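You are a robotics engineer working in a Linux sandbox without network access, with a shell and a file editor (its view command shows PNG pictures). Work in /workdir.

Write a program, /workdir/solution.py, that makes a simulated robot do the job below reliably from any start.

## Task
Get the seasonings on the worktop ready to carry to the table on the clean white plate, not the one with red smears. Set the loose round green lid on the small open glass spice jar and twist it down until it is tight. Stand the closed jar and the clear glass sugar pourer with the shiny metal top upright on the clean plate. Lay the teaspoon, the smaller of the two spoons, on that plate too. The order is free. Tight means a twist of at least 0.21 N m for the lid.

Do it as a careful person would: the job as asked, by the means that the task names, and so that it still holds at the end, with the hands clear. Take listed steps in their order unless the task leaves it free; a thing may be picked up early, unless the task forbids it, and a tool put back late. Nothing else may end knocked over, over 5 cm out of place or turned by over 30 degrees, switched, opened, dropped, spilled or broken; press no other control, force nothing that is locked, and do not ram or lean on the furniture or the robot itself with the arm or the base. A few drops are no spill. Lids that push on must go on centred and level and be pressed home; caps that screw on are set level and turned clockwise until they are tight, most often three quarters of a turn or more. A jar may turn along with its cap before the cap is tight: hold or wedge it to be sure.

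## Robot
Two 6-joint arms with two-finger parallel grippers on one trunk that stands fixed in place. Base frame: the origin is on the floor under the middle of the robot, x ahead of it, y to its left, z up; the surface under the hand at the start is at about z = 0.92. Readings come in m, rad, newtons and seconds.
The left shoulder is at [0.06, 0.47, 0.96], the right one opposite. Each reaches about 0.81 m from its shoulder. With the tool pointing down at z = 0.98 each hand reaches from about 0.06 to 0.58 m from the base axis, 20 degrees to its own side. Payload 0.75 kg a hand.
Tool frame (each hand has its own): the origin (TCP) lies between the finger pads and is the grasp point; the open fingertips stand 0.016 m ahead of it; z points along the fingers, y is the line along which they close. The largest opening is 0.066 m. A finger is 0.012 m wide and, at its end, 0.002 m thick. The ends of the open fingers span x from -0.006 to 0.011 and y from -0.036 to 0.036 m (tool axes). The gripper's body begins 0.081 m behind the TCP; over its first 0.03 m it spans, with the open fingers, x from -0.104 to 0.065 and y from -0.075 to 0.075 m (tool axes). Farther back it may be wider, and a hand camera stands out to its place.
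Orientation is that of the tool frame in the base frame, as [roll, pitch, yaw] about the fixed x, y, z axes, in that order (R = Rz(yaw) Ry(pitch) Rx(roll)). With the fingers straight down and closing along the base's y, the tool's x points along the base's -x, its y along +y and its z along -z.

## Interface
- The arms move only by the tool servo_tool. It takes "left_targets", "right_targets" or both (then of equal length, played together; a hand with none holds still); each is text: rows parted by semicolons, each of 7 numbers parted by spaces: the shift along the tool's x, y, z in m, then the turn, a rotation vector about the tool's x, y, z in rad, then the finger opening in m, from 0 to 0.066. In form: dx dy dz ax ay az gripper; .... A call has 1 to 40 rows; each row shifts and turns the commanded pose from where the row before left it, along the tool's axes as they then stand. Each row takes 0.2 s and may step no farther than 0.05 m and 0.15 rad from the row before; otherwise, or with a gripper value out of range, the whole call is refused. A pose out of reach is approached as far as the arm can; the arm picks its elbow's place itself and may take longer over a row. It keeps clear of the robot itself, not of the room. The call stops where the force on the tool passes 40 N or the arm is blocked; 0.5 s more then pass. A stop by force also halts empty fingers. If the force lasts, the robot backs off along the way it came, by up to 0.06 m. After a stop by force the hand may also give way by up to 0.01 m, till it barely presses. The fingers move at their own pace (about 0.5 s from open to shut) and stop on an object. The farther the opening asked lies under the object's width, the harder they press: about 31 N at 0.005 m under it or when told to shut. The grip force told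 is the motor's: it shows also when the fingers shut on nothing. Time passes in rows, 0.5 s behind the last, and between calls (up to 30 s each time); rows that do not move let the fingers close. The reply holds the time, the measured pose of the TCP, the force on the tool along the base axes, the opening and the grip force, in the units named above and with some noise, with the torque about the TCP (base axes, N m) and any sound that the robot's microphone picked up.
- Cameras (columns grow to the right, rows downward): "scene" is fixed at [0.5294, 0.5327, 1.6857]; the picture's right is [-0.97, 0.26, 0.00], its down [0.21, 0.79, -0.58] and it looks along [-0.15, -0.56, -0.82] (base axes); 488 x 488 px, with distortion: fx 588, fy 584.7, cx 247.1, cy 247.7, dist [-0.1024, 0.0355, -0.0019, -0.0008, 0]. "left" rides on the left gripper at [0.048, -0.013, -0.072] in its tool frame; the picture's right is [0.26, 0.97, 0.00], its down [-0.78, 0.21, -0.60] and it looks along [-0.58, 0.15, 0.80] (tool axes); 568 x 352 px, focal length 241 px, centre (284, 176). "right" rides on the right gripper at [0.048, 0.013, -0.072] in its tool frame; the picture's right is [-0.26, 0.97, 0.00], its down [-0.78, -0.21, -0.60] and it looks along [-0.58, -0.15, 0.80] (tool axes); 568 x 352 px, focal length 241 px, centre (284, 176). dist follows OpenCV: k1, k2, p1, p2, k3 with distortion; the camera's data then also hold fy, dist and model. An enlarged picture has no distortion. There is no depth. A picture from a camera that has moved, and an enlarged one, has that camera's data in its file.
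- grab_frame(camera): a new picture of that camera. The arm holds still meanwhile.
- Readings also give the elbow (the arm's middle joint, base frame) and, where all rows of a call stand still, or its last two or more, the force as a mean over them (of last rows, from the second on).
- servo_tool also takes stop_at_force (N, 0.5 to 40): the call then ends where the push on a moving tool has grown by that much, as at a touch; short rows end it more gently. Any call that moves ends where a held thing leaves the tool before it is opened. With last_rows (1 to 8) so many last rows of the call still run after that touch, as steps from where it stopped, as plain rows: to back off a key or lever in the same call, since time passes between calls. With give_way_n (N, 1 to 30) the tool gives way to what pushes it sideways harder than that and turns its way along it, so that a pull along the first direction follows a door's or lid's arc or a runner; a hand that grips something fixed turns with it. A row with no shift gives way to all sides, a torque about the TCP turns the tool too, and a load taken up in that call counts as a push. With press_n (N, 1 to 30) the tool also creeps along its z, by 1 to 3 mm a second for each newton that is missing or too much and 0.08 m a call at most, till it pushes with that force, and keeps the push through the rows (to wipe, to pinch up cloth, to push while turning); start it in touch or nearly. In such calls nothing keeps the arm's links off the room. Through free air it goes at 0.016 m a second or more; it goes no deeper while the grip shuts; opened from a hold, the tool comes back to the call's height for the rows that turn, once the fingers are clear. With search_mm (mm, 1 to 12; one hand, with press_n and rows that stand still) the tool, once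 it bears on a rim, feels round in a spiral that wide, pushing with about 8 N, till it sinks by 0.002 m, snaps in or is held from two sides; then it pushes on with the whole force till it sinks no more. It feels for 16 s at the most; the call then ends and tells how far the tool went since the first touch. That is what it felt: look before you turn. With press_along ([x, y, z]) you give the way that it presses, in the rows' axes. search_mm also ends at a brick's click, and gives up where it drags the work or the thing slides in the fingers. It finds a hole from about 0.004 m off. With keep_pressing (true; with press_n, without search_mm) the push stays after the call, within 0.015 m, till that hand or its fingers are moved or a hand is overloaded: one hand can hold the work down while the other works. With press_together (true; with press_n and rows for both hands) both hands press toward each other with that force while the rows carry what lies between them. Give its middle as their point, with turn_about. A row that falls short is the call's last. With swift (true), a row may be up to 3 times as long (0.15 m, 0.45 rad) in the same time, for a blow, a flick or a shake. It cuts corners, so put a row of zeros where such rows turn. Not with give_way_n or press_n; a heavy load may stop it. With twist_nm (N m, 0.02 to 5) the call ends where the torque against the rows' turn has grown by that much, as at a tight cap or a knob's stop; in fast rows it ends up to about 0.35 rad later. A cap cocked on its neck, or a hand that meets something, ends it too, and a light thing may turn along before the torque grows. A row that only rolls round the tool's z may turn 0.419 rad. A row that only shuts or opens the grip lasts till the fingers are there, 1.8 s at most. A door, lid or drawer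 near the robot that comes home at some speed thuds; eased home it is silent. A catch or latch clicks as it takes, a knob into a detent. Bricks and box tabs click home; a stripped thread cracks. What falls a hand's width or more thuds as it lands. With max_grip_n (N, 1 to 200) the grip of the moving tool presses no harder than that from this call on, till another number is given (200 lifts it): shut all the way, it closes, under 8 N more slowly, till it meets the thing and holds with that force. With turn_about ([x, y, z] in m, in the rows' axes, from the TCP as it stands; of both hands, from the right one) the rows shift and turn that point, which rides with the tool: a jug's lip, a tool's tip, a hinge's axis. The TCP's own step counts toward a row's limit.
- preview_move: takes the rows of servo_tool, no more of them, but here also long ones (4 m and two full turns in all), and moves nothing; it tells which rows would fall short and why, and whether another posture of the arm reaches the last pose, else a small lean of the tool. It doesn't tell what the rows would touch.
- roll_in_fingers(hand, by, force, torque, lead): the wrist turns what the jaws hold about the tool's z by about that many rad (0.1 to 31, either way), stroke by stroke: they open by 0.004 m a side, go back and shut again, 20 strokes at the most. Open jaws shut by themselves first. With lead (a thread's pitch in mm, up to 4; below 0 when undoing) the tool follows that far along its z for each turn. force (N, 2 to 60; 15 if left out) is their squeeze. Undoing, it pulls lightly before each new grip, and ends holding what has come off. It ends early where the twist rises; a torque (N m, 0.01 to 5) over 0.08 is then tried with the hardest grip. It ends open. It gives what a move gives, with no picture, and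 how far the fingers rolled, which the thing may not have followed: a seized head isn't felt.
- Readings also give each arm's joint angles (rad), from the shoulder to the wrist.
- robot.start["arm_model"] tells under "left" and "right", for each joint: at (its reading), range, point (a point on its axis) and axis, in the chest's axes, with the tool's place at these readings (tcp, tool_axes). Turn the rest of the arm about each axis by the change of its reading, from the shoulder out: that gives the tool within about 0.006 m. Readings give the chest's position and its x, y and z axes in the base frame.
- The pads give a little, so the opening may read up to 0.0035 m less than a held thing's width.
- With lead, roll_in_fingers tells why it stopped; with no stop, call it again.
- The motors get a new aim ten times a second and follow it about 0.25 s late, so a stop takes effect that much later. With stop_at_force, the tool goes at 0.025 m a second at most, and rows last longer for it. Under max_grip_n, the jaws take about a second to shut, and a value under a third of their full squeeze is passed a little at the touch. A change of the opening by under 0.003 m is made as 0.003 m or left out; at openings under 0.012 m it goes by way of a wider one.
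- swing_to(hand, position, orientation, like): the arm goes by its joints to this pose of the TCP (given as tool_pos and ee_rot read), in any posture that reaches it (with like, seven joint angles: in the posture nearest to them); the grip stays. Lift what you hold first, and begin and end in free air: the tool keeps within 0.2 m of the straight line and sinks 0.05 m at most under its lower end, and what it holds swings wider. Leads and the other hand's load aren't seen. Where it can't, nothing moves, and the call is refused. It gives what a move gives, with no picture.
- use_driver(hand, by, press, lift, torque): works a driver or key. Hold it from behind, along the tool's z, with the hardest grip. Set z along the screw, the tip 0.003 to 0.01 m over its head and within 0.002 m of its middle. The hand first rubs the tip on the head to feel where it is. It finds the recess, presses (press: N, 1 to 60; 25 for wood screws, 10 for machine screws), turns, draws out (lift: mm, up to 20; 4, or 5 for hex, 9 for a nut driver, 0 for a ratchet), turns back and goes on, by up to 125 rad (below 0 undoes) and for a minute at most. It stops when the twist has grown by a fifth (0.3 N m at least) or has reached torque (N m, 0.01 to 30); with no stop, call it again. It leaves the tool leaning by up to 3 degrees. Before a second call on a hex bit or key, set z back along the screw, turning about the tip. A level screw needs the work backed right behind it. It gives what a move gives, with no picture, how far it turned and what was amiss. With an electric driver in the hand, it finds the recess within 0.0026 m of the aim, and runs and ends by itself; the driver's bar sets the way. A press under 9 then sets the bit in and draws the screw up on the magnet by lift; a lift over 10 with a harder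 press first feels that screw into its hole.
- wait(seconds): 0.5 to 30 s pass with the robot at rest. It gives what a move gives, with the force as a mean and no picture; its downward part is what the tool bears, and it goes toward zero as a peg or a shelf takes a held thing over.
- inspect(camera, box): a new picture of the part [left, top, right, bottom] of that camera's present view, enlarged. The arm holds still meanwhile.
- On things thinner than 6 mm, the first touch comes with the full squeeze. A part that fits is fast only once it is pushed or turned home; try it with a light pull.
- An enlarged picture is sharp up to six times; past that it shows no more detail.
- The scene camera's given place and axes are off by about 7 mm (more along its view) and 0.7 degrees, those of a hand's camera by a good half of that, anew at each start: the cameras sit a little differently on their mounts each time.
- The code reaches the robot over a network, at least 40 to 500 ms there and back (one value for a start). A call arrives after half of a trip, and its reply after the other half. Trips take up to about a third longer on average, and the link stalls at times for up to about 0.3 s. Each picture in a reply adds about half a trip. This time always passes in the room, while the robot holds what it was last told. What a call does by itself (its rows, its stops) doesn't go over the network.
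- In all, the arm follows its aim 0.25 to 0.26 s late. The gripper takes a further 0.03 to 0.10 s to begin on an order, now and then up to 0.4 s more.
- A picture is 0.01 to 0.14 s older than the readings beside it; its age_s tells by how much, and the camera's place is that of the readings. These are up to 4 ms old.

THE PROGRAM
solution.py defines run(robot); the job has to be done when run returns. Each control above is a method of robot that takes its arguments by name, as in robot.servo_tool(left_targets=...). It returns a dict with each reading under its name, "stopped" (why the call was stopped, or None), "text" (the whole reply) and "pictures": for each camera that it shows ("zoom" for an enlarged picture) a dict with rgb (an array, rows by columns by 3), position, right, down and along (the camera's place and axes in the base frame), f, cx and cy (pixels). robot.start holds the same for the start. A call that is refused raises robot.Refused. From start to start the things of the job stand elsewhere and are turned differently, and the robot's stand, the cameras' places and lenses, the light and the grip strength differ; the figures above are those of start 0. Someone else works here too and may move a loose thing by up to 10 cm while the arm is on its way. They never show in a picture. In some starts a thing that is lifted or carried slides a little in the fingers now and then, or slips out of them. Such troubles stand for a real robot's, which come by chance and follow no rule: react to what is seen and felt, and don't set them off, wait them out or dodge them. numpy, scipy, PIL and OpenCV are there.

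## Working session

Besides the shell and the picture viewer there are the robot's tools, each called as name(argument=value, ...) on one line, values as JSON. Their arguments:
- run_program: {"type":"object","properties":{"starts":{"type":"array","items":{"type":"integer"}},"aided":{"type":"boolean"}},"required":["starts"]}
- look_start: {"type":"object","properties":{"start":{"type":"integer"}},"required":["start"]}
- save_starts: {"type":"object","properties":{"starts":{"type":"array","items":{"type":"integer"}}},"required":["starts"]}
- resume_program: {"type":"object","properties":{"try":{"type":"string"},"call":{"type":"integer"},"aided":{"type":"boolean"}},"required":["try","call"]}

Start 0 reads:
clock: 0.0
left_tool_pos: [0.2626, 0.1236, 1.1361]
left_ee_rot: [3.129, -0.005, 3.14]
left_contact_force: [-0.1, 0.2, -0.2]
left_torque: [-0.04, 0.01, -0.1]
left_gripper_width: 0.066
left_gripper_force: 0.0
left_joint angles: [1.042, 0.204, 0.0, 1.047, -0.002, 1.904, 1.04]
left_elbow: [0.12, 0.367, 1.2418]
right_tool_pos: [0.2822, -0.0691, 1.1353]
right_ee_rot: [-3.131, -0.005, -3.14]
right_contact_force: [0.3, 0.2, 1.1]
right_torque: [-0.04, 0.0, 0.02]
right_gripper_width: 0.066
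right_gripper_force: 0.1
right_joint angles: [1.065, 0.497, 0.0, 0.588, 0.002, 2.068, 1.063]
right_elbow: [0.1551, -0.299, 1.1949]
chest position: [0.0002, 0.0, 0.9601]
chest axes: [[1.0, 0.0, 0.0], [0.0, 1.0, 0.0], [0.0, 0.0, 1.0]]
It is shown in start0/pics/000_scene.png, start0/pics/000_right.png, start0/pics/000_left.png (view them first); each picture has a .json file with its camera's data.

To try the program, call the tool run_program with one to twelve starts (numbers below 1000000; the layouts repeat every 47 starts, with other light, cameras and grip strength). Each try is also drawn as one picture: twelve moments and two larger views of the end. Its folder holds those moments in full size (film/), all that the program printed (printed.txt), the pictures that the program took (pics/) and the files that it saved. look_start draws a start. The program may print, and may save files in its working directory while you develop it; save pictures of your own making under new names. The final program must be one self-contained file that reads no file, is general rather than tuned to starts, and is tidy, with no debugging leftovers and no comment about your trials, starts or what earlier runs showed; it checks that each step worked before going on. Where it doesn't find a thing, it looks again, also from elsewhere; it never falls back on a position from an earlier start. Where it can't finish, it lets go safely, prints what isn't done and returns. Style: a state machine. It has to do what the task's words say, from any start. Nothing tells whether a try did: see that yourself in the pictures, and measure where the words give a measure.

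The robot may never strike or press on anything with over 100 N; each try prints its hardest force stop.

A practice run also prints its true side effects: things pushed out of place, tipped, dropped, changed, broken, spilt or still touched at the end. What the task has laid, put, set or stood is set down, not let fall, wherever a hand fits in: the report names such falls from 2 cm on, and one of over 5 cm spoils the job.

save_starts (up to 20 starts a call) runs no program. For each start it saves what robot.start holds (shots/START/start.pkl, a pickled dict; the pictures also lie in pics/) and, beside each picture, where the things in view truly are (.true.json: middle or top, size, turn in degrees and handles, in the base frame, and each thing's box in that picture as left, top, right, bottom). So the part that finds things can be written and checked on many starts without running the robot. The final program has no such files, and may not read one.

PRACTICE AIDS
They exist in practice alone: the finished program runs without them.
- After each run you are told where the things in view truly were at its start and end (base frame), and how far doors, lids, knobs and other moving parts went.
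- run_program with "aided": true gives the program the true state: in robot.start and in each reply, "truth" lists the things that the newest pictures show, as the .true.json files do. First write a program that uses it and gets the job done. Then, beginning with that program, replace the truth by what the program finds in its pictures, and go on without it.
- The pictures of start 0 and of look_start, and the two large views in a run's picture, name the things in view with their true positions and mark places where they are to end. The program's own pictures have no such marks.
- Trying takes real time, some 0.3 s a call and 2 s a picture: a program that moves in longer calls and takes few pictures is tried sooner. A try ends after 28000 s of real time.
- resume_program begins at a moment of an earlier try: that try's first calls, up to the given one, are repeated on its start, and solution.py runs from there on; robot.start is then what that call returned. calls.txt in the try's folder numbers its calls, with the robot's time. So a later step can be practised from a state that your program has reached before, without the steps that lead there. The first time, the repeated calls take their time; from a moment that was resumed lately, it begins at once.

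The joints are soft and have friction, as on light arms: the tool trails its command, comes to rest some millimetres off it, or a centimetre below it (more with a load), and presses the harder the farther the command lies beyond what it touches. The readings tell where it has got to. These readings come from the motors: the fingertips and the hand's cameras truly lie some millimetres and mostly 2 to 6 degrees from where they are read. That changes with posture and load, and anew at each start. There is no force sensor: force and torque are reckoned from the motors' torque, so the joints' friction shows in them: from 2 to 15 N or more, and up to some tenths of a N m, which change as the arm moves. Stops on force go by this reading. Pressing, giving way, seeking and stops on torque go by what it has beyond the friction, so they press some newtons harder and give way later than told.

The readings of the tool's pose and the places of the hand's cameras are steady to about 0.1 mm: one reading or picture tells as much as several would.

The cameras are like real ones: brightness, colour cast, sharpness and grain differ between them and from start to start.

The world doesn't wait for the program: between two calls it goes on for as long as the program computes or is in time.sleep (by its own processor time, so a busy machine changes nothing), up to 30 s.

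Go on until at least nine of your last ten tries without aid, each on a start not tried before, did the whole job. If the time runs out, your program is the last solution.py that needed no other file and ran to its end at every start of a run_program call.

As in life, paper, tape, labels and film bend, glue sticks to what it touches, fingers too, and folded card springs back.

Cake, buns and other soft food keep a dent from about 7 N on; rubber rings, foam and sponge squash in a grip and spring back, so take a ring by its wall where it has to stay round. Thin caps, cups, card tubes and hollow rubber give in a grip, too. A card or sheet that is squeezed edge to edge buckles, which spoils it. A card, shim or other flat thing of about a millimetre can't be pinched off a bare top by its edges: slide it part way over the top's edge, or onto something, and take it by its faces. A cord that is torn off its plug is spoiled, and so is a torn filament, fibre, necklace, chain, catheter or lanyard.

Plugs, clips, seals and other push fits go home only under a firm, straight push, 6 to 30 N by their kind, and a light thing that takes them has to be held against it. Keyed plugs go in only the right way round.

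```bash
cd /workdir; ls -laR . | head -50; cat start0/pics/*.json; nproc; free -g; python3 -c "import numpy, scipy, cv2, PIL; print(numpy.__version__, scipy.__version__, cv2.__version__, PIL.__version__)"; python3 --version; pip list 2>/dev/null
```

```text
.:
total 16
drwxr-xr-x  4 agent agent 4096 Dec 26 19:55 .
drwxr-xr-x 22 root  root  4096 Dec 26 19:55 ..
drwxr-xr-x  2 agent agent 4096 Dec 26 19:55 pics
drwxr-xr-x  3 agent agent 4096 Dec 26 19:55 start0

./pics:
total 8
drwxr-xr-x 2 agent agent 4096 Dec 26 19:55 .
drwxr-xr-x 4 agent agent 4096 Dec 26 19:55 ..

./start0:
total 12
drwxr-xr-x 3 agent agent 4096 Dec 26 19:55 .
drwxr-xr-x 4 agent agent 4096 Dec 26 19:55 ..
drwxr-xr-x 2 agent agent 4096 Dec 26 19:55 pics

./start0/pics:
total 980
drwxr-xr-x 2 agent agent   4096 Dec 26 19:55 .
drwxr-xr-x 3 agent agent   4096 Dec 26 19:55 ..
-rw-r--r-- 1 agent agent    196 Jan  1  1970 000_left.json
-rw-r--r-- 1 agent agent 263478 Jan  1  1970 000_left.png
-rw-r--r-- 1 agent agent    199 Jan  1  1970 000_right.json
-rw-r--r-- 1 agent agent 354150 Jan  1  1970 000_right.png
-rw-r--r-- 1 agent agent    277 Jan  1  1970 000_scene.json
-rw-r--r-- 1 agent agent 356625 Jan  1  1970 000_scene.png
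{"position": [0.214, 0.1103, 1.2084], "right": [-0.2557, 0.9667, 0.0106], "down": [0.7778, 0.1993, 0.5961], "along": [0.5741, 0.1606, -0.8028], "f": 241.3, "cx": 284.0, "cy": 176.0, "age_s": 0.14}{"position": [0.2338, -0.0554, 1.2076], "right": [0.2544, 0.967, -0.013], "down": [0.7787, -0.1968, 0.5956], "along": [0.5734, -0.1617, -0.8031], "f": 241.3, "cx": 284.0, "cy": 176.0, "age_s": 0.124}{"position": [0.5294, 0.5327, 1.6857], "right": [-0.9656, 0.2602, 0.0], "down": [0.2121, 0.787, -0.5794], "along": [-0.1507, -0.5594, -0.8151], "f": 588.0, "cx": 247.1, "cy": 247.7, "fy": 584.7, "dist": [-0.1024, 0.0355, -0.0019, -0.0008, 0], "model": "radial", "age_s": 0.115}2
               total        used        free      shared  buff/cache   available
Mem:               3           0           3           0           0           3
Swap:              0           0           0
2.3.5 1.16.1 4.12.0 12.3.0
Python 3.13.15
```

View /workdir/start0/pics/000_scene.png

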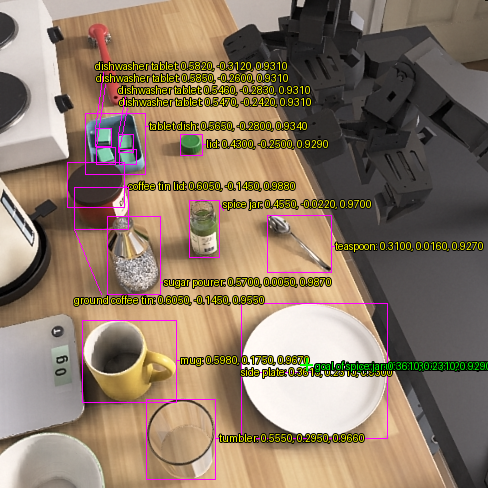

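View /workdir/start0/pics/000_right.png

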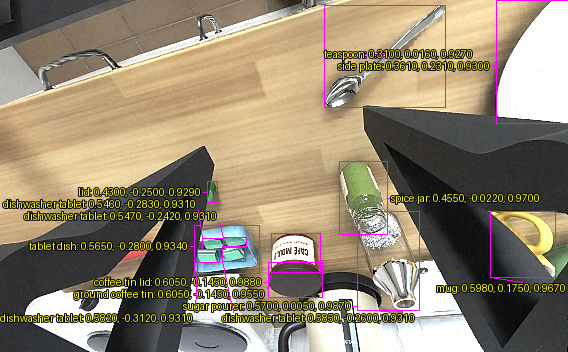

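View /workdir/start0/pics/000_left.png

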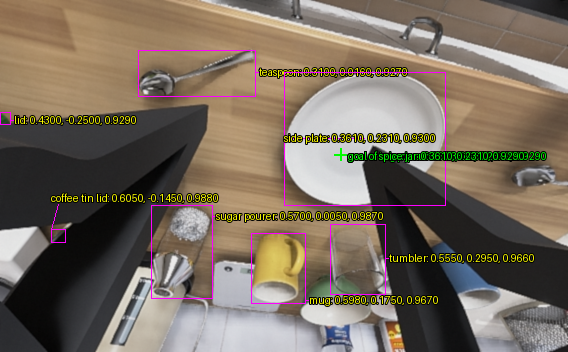

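save_starts(starts=[0,1,2,3,4,5,6,7,8,9,10,11,12,13,14,15,16,17,18,19])

```text
shots/0: start.pkl, pics/000_scene.true.json, pics/000_right.true.json, pics/000_left.true.json
shots/1: start.pkl, pics/000_scene.true.json, pics/000_right.true.json, pics/000_left.true.json
shots/2: start.pkl, pics/000_scene.true.json, pics/000_right.true.json, pics/000_left.true.json
shots/3: start.pkl, pics/000_scene.true.json, pics/000_right.true.json, pics/000_left.true.json
shots/4: start.pkl, pics/000_scene.true.json, pics/000_right.true.json, pics/000_left.true.json
shots/5: start.pkl, pics/000_scene.true.json, pics/000_right.true.json, pics/000_left.true.json
shots/6: start.pkl, pics/000_scene.true.json, pics/000_right.true.json, pics/000_left.true.json
shots/7: start.pkl, pics/000_scene.true.json, pics/000_right.true.json, pics/000_left.true.json
shots/8: start.pkl, pics/000_scene.true.json, pics/000_right.true.json, pics/000_left.true.json
shots/9: start.pkl, pics/000_scene.true.json, pics/000_right.true.json, pics/000_left.true.json
shots/10: start.pkl, pics/000_scene.true.json, pics/000_right.true.json, pics/000_left.true.json
shots/11: start.pkl, pics/000_scene.true.json, pics/000_right.true.json, pics/000_left.true.json
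shots/12: start.pkl, pics/000_scene.true.json, pics/000_right.true.json, pics/000_left.true.json
shots/13: start.pkl, pics/000_scene.true.json, pics/000_right.true.json, pics/000_left.true.json
shots/14: start.pkl, pics/000_scene.true.json, pics/000_right.true.json, pics/000_left.true.json
shots/15: start.pkl, pics/000_scene.true.json, pics/000_right.true.json, pics/000_left.true.json
shots/16: start.pkl, pics/000_scene.true.json, pics/000_right.true.json, pics/000_left.true.json
shots/17: start.pkl, pics/000_scene.true.json, pics/000_right.true.json, pics/000_left.true.json
shots/18: start.pkl, pics/000_scene.true.json, pics/000_right.true.json, pics/000_left.true.json
shots/19: start.pkl, pics/000_scene.true.json, pics/000_right.true.json, pics/000_left.true.json
```

```bash
cd /workdir; ls -laR shots/0; cat shots/0/pics/000_scene.true.json; echo; python3 -c "
import pickle
d=pickle.load(open('shots/0/start.pkl','rb'))
for k,v in d.items():
    if k=='pictures':
        for c,p in v.items():
            print(c,{kk:(vv.shape if kk=='rgb' else vv) for kk,vv in p.items()})
    else: print(k,repr(v))
"
```

```text
shots/0:
total 1888
drwxr-xr-x  3 agent agent    4096 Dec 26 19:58 .
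drwxr-xr-x 22 agent agent    4096 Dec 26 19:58 ..
drwxr-xr-x  2 agent agent    4096 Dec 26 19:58 pics
-rw-r--r--  1 agent agent 1918831 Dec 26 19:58 start.pkl

shots/0/pics:
total 960
drwxr-xr-x 2 agent agent   4096 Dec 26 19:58 .
drwxr-xr-x 3 agent agent   4096 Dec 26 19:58 ..
-rw-r--r-- 1 agent agent    196 Jan  1  1970 000_left.json
-rw-r--r-- 1 agent agent 256457 Jan  1  1970 000_left.png
-rw-r--r-- 1 agent agent   2295 Jan  1  1970 000_left.true.json
-rw-r--r-- 1 agent agent    199 Jan  1  1970 000_right.json
-rw-r--r-- 1 agent agent 352190 Jan  1  1970 000_right.png
-rw-r--r-- 1 agent agent   2473 Jan  1  1970 000_right.true.json
-rw-r--r-- 1 agent agent    277 Jan  1  1970 000_scene.json
-rw-r--r-- 1 agent agent 339022 Jan  1  1970 000_scene.png
-rw-r--r-- 1 agent agent   2500 Jan  1  1970 000_scene.true.json
{"time_s": 0.0, "things": [{"name": "teaspoon", "centre": [0.31, 0.016, 0.927], "size": [0.14, 0.029, 0.014], "yaw": -63.0, "tilt": 0, "foot_top_z": [0.92, 0.934], "handles": [[0.301, 0.033, 0.927]], "box": [267, 215, 331, 272]}, {"name": "side plate", "centre": [0.361, 0.231, 0.93], "size": [0.2, 0.197, 0.02], "yaw": -5.0, "tilt": 0, "foot_top_z": [0.92, 0.94], "box": [241, 303, 387, 438]}, {"name": "spice jar", "centre": [0.455, -0.022, 0.97], "size": [0.043, 0.043, 0.1], "yaw": 91.0, "tilt": 0, "foot_top_z": [0.92, 1.02], "box": [189, 200, 219, 257]}, {"name": "sugar pourer", "centre": [0.57, 0.005, 0.987], "size": [0.068, 0.068, 0.135], "yaw": 37.0, "tilt": 0, "foot_top_z": [0.92, 1.055], "box": [107, 216, 160, 294]}, {"name": "lid", "centre": [0.43, -0.25, 0.929], "size": [0.039, 0.039, 0.018], "yaw": -90.0, "tilt": 0, "foot_top_z": [0.92, 0.938], "box": [180, 134, 202, 155]}, {"name": "coffee tin lid", "centre": [0.605, -0.145, 0.988], "size": [0.091, 0.089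, 0.011], "yaw": -90.0, "tilt": 0, "foot_top_z": [0.982, 0.993], "box": [67, 162, 124, 207]}, {"name": "dishwasher tablet", "centre": [0.547, -0.242, 0.931], "size": [0.035, 0.025, 0.013], "yaw": -86.0, "tilt": 0, "foot_top_z": [0.924, 0.937], "box": [119, 149, 136, 164]}, {"name": "ground coffee tin", "centre": [0.605, -0.145, 0.955], "size": [0.084, 0.084, 0.07], "yaw": -90.0, "tilt": 0, "foot_top_z": [0.92, 0.99], "box": [74, 187, 128, 229]}, {"name": "tumbler", "centre": [0.555, 0.295, 0.966], "size": [0.08, 0.078, 0.092], "yaw": -90.0, "tilt": 0, "foot_top_z": [0.92, 1.012], "box": [146, 399, 215, 479]}, {"name": "dishwasher tablet", "centre": [0.546, -0.283, 0.931], "size": [0.035, 0.025, 0.013], "yaw": -96.0, "tilt": 0, "foot_top_z": [0.924, 0.937], "box": [118, 134, 133, 152]}, {"name": "mug", "centre": [0.598, 0.175, 0.967], "size": [0.116, 0.078, 0.095], "yaw": 155.0, "tilt": 0, "foot_top_z": [0.92, 1.015], "handles": [[0.549, 0.198, 0.975]], "box": [82, 320, 176, 402]}, {"name": "tablet dish", "centre": [0.565, -0.28, 0.934], "size": [0.13, 0.09, 0.028], "yaw": -90.0, "tilt": 0, "foot_top_z": [0.92, 0.948], "box": [85, 113, 145, 174]}, {"name": "dishwasher tablet", "centre": [0.585, -0.26, 0.931], "size": [0.035, 0.025, 0.013], "yaw": -82.0, "tilt": 0, "foot_top_z": [0.924, 0.937], "box": [96, 147, 115, 164]}, {"name": "dishwasher tablet", "centre": [0.582, -0.312, 0.931], "size": [0.035, 0.025, 0.013], "yaw": -102.0, "tilt": 0, "foot_top_z": [0.924, 0.937], "box": [95, 128, 111, 146]}]}
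stopped None
text 'clock: 0.0\nleft_tool_pos: [0.2626, 0.1236, 1.1361]\nleft_ee_rot: [3.129, -0.005, 3.14]\nleft_contact_force: [-0.1, 0.2, -0.2]\nleft_torque: [-0.04, 0.01, -0.1]\nleft_gripper_width: 0.066\nleft_gripper_force: 0.0\nleft_joint angles: [1.042, 0.204, 0.0, 1.047, -0.002, 1.904, 1.04]\nleft_elbow: [0.12, 0.367, 1.2418]\nright_tool_pos: [0.2822, -0.0691, 1.1353]\nright_ee_rot: [-3.131, -0.005, -3.14]\nright_contact_force: [0.3, 0.2, 1.1]\nright_torque: [-0.04, 0.0, 0.02]\nright_gripper_width: 0.066\nright_gripper_force: 0.1\nright_joint angles: [1.065, 0.497, 0.0, 0.588, 0.002, 2.068, 1.063]\nright_elbow: [0.1551, -0.299, 1.1949]\nchest position: [0.0002, 0.0, 0.9601]\nchest axes: [[1.0, 0.0, 0.0], [0.0, 1.0, 0.0], [0.0, 0.0, 1.0]]'
clock 0.0
left_tool_pos [0.2626, 0.1236, 1.1361]
left_ee_rot [3.129, -0.005, 3.14]
left_contact_force [-0.1, 0.2, -0.2]
left_torque [-0.04, 0.01, -0.1]
left_gripper_width 0.066
left_gripper_force 0.0
left_joint angles [1.042, 0.204, 0.0, 1.047, -0.002, 1.904, 1.04]
left_elbow [0.12, 0.367, 1.2418]
right_tool_pos [0.2822, -0.0691, 1.1353]
right_ee_rot [-3.131, -0.005, -3.14]
right_contact_force [0.3, 0.2, 1.1]
right_torque [-0.04, 0.0, 0.02]
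right_gripper_width 0.066
right_gripper_force 0.1
right_joint angles [1.065, 0.497, 0.0, 0.588, 0.002, 2.068, 1.063]
right_elbow [0.1551, -0.299, 1.1949]
chest position [0.0002, 0.0, 0.9601]
chest axes [[1.0, 0.0, 0.0], [0.0, 1.0, 0.0], [0.0, 0.0, 1.0]]
scene {'position': array([0.5294, 0.5327, 1.6857]), 'right': array([-0.9656,  0.2602,  0.    ]), 'down': array([ 0.2121,  0.787 , -0.5794]), 'along': array([-0.1507, -0.5594, -0.8151]), 'f': 588.0, 'cx': 247.1, 'cy': 247.7, 'fy': 584.7, 'dist': array([-0.1024,  0.0355, -0.0019, -0.0008,  0.    ]), 'model': 'radial', 'age_s': 0.115, 'rgb': (488, 488, 3)}
right {'position': array([ 0.2338, -0.0554,  1.2076]), 'right': array([ 0.2544,  0.967 , -0.013 ]), 'down': array([ 0.7787, -0.1968,  0.5956]), 'along': array([ 0.5734, -0.1617, -0.8031]), 'f': 241.3, 'cx': 284.0, 'cy': 176.0, 'age_s': 0.124, 'rgb': (352, 568, 3)}
left {'position': array([0.214 , 0.1103, 1.2084]), 'right': array([-0.2557,  0.9667,  0.0106]), 'down': array([0.7778, 0.1993, 0.5961]), 'along': array([ 0.5741,  0.1606, -0.8028]), 'f': 241.3, 'cx': 284.0, 'cy': 176.0, 'age_s': 0.14, 'rgb': (352, 568, 3)}
arm_model {'left': {'at': [1.04214, 0.20473, 0.0, 1.0465, -0.00087, 1.90346, 1.04022], 'range': [[-3.05433, 3.05433], [-1.81514, 1.22173], [0.0, 0.0], [0.03491, 3.10669], [-3.05433, 3.05433], [-1.8326, 2.19911], [-3.05433, 3.05433]], 'point': [[0.06, 0.47, -0.048], [0.06, 0.47, 0.0], [0.06, 0.47, 0.0], [0.1202, 0.367, 0.2816], [0.2159, 0.2031, 0.3445], [0.2638, 0.1211, 0.3759], [0.2632, 0.1223, 0.2711]], 'axis': [[0.0, 0.0, -1.0], [0.8635, 0.5044, 0.0], [0.0, 0.0, 0.0], [0.8635, 0.5044, 0.0], [-0.4788, 0.8198, -0.3142], [0.8633, 0.5046, 0.0008], [0.0058, -0.0117, 0.9999]], 'slides': [False, False, False, False, False, False, False], 'tcp': [0.2627, 0.1234, 0.1762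], 'tool_axes': [[-1.0, 0.0009, 0.0051], [0.0009, 0.9999, 0.0117], [-0.005, 0.0117, -0.9999]]}, 'right': {'at': [1.06448, 0.49724, 0.0, 0.58853, 0.00105, 2.06839, 1.06273], 'range': [[-3.05433, 3.05433], [-1.81514, 1.22173], [0.0, 0.0], [0.03491, 3.10669], [-3.05433, 3.05433], [-1.8326, 2.19911], [-3.05433, 3.05433]], 'point': [[0.06, -0.47, -0.0481], [0.06, -0.47, 0.0], [0.06, -0.47, 0.0], [0.1548, -0.2991, 0.2353], [0.2406, -0.1443, 0.3285], [0.2835, -0.067, 0.3751], [0.2828, -0.0681, 0.2704]], 'axis': [[0.0, 0.0, 1.0], [-0.8746, 0.4849, 0.0], [0.0, 0.0, 0.0], [-0.8746, 0.4849, 0.0], [0.429, 0.7737, 0.4662], [-0.8748, 0.4845, 0.0009], [-0.0069, -0.0106, -0.9999]], 'slides': [False, False, False, False, False, False, False], 'tcp': [0.2822, -0.0691, 0.1754], 'tool_axes': [[-1.0, -0.0013, 0.0061], [-0.0014, 0.9999, -0.0106], [-0.0061, -0.0106, -0.9999]]}}
```

save_starts(starts=[20,21,22,23,24,25,26,27,28,29,30,31,32,33,34,35,36,37,38,39])

```text
shots/20: start.pkl, pics/000_scene.true.json, pics/000_right.true.json, pics/000_left.true.json
shots/21: start.pkl, pics/000_scene.true.json, pics/000_right.true.json, pics/000_left.true.json
shots/22: start.pkl, pics/000_scene.true.json, pics/000_right.true.json, pics/000_left.true.json
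shots/23: start.pkl, pics/000_scene.true.json, pics/000_right.true.json, pics/000_left.true.json
shots/24: start.pkl, pics/000_scene.true.json, pics/000_right.true.json, pics/000_left.true.json
shots/25: start.pkl, pics/000_scene.true.json, pics/000_right.true.json, pics/000_left.true.json
shots/26: start.pkl, pics/000_scene.true.json, pics/000_right.true.json, pics/000_left.true.json
shots/27: start.pkl, pics/000_scene.true.json, pics/000_right.true.json, pics/000_left.true.json
shots/28: start.pkl, pics/000_scene.true.json, pics/000_right.true.json, pics/000_left.true.json
shots/29: start.pkl, pics/000_scene.true.json, pics/000_right.true.json, pics/000_left.true.json
shots/30: start.pkl, pics/000_scene.true.json, pics/000_right.true.json, pics/000_left.true.json
shots/31: start.pkl, pics/000_scene.true.json, pics/000_right.true.json, pics/000_left.true.json
shots/32: start.pkl, pics/000_scene.true.json, pics/000_right.true.json, pics/000_left.true.json
shots/33: start.pkl, pics/000_scene.true.json, pics/000_right.true.json, pics/000_left.true.json
shots/34: start.pkl, pics/000_scene.true.json, pics/000_right.true.json, pics/000_left.true.json
shots/35: start.pkl, pics/000_scene.true.json, pics/000_right.true.json, pics/000_left.true.json
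shots/36: start.pkl, pics/000_scene.true.json, pics/000_right.true.json, pics/000_left.true.json
shots/37: start.pkl, pics/000_scene.true.json, pics/000_right.true.json, pics/000_left.true.json
shots/38: start.pkl, pics/000_scene.true.json, pics/000_right.true.json, pics/000_left.true.json
shots/39: start.pkl, pics/000_scene.true.json, pics/000_right.true.json, pics/000_left.true.json
```

```bash
cd /workdir; mkdir -p tools view; cat > tools/mont.py <<'E'
import sys,cv2,numpy as np
def mont(imgs,cols,out,labels=None):
    h=max(i.shape[0] for i in imgs); w=max(i.shape[1] for i in imgs)
    rows=(len(imgs)+cols-1)//cols
    M=np.zeros((rows*h,cols*w,3),np.uint8)
    for k,i in enumerate(imgs):
        i=i.copy()
        if i.ndim==2: i=cv2.cvtColor(i,cv2.COLOR_GRAY2BGR)
        if labels: 
            cv2.putText(i,str(labels[k]),(4,18),0,0.6,(0,0,0),3);cv2.putText(i,str(labels[k]),(4,18),0,0.6,(0,255,255),1)
        M[k//cols*h:k//cols*h+i.shape[0],k%cols*w:k%cols*w+i.shape[1]]=i
    cv2.imwrite(out,M)
if __name__=='__main__':
    out=sys.argv[1]; cols=int(sys.argv[2]); fs=sys.argv[3:]
    mont([cv2.imread(f) for f in fs],cols,out,[f[-28:] for f in fs])
E
python3 tools/mont.py view/a.png 4 shots/{0,1,2,3,4,5,6,7,8,9,10,11}/pics/000_scene.png
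```

```text
(no output)
```

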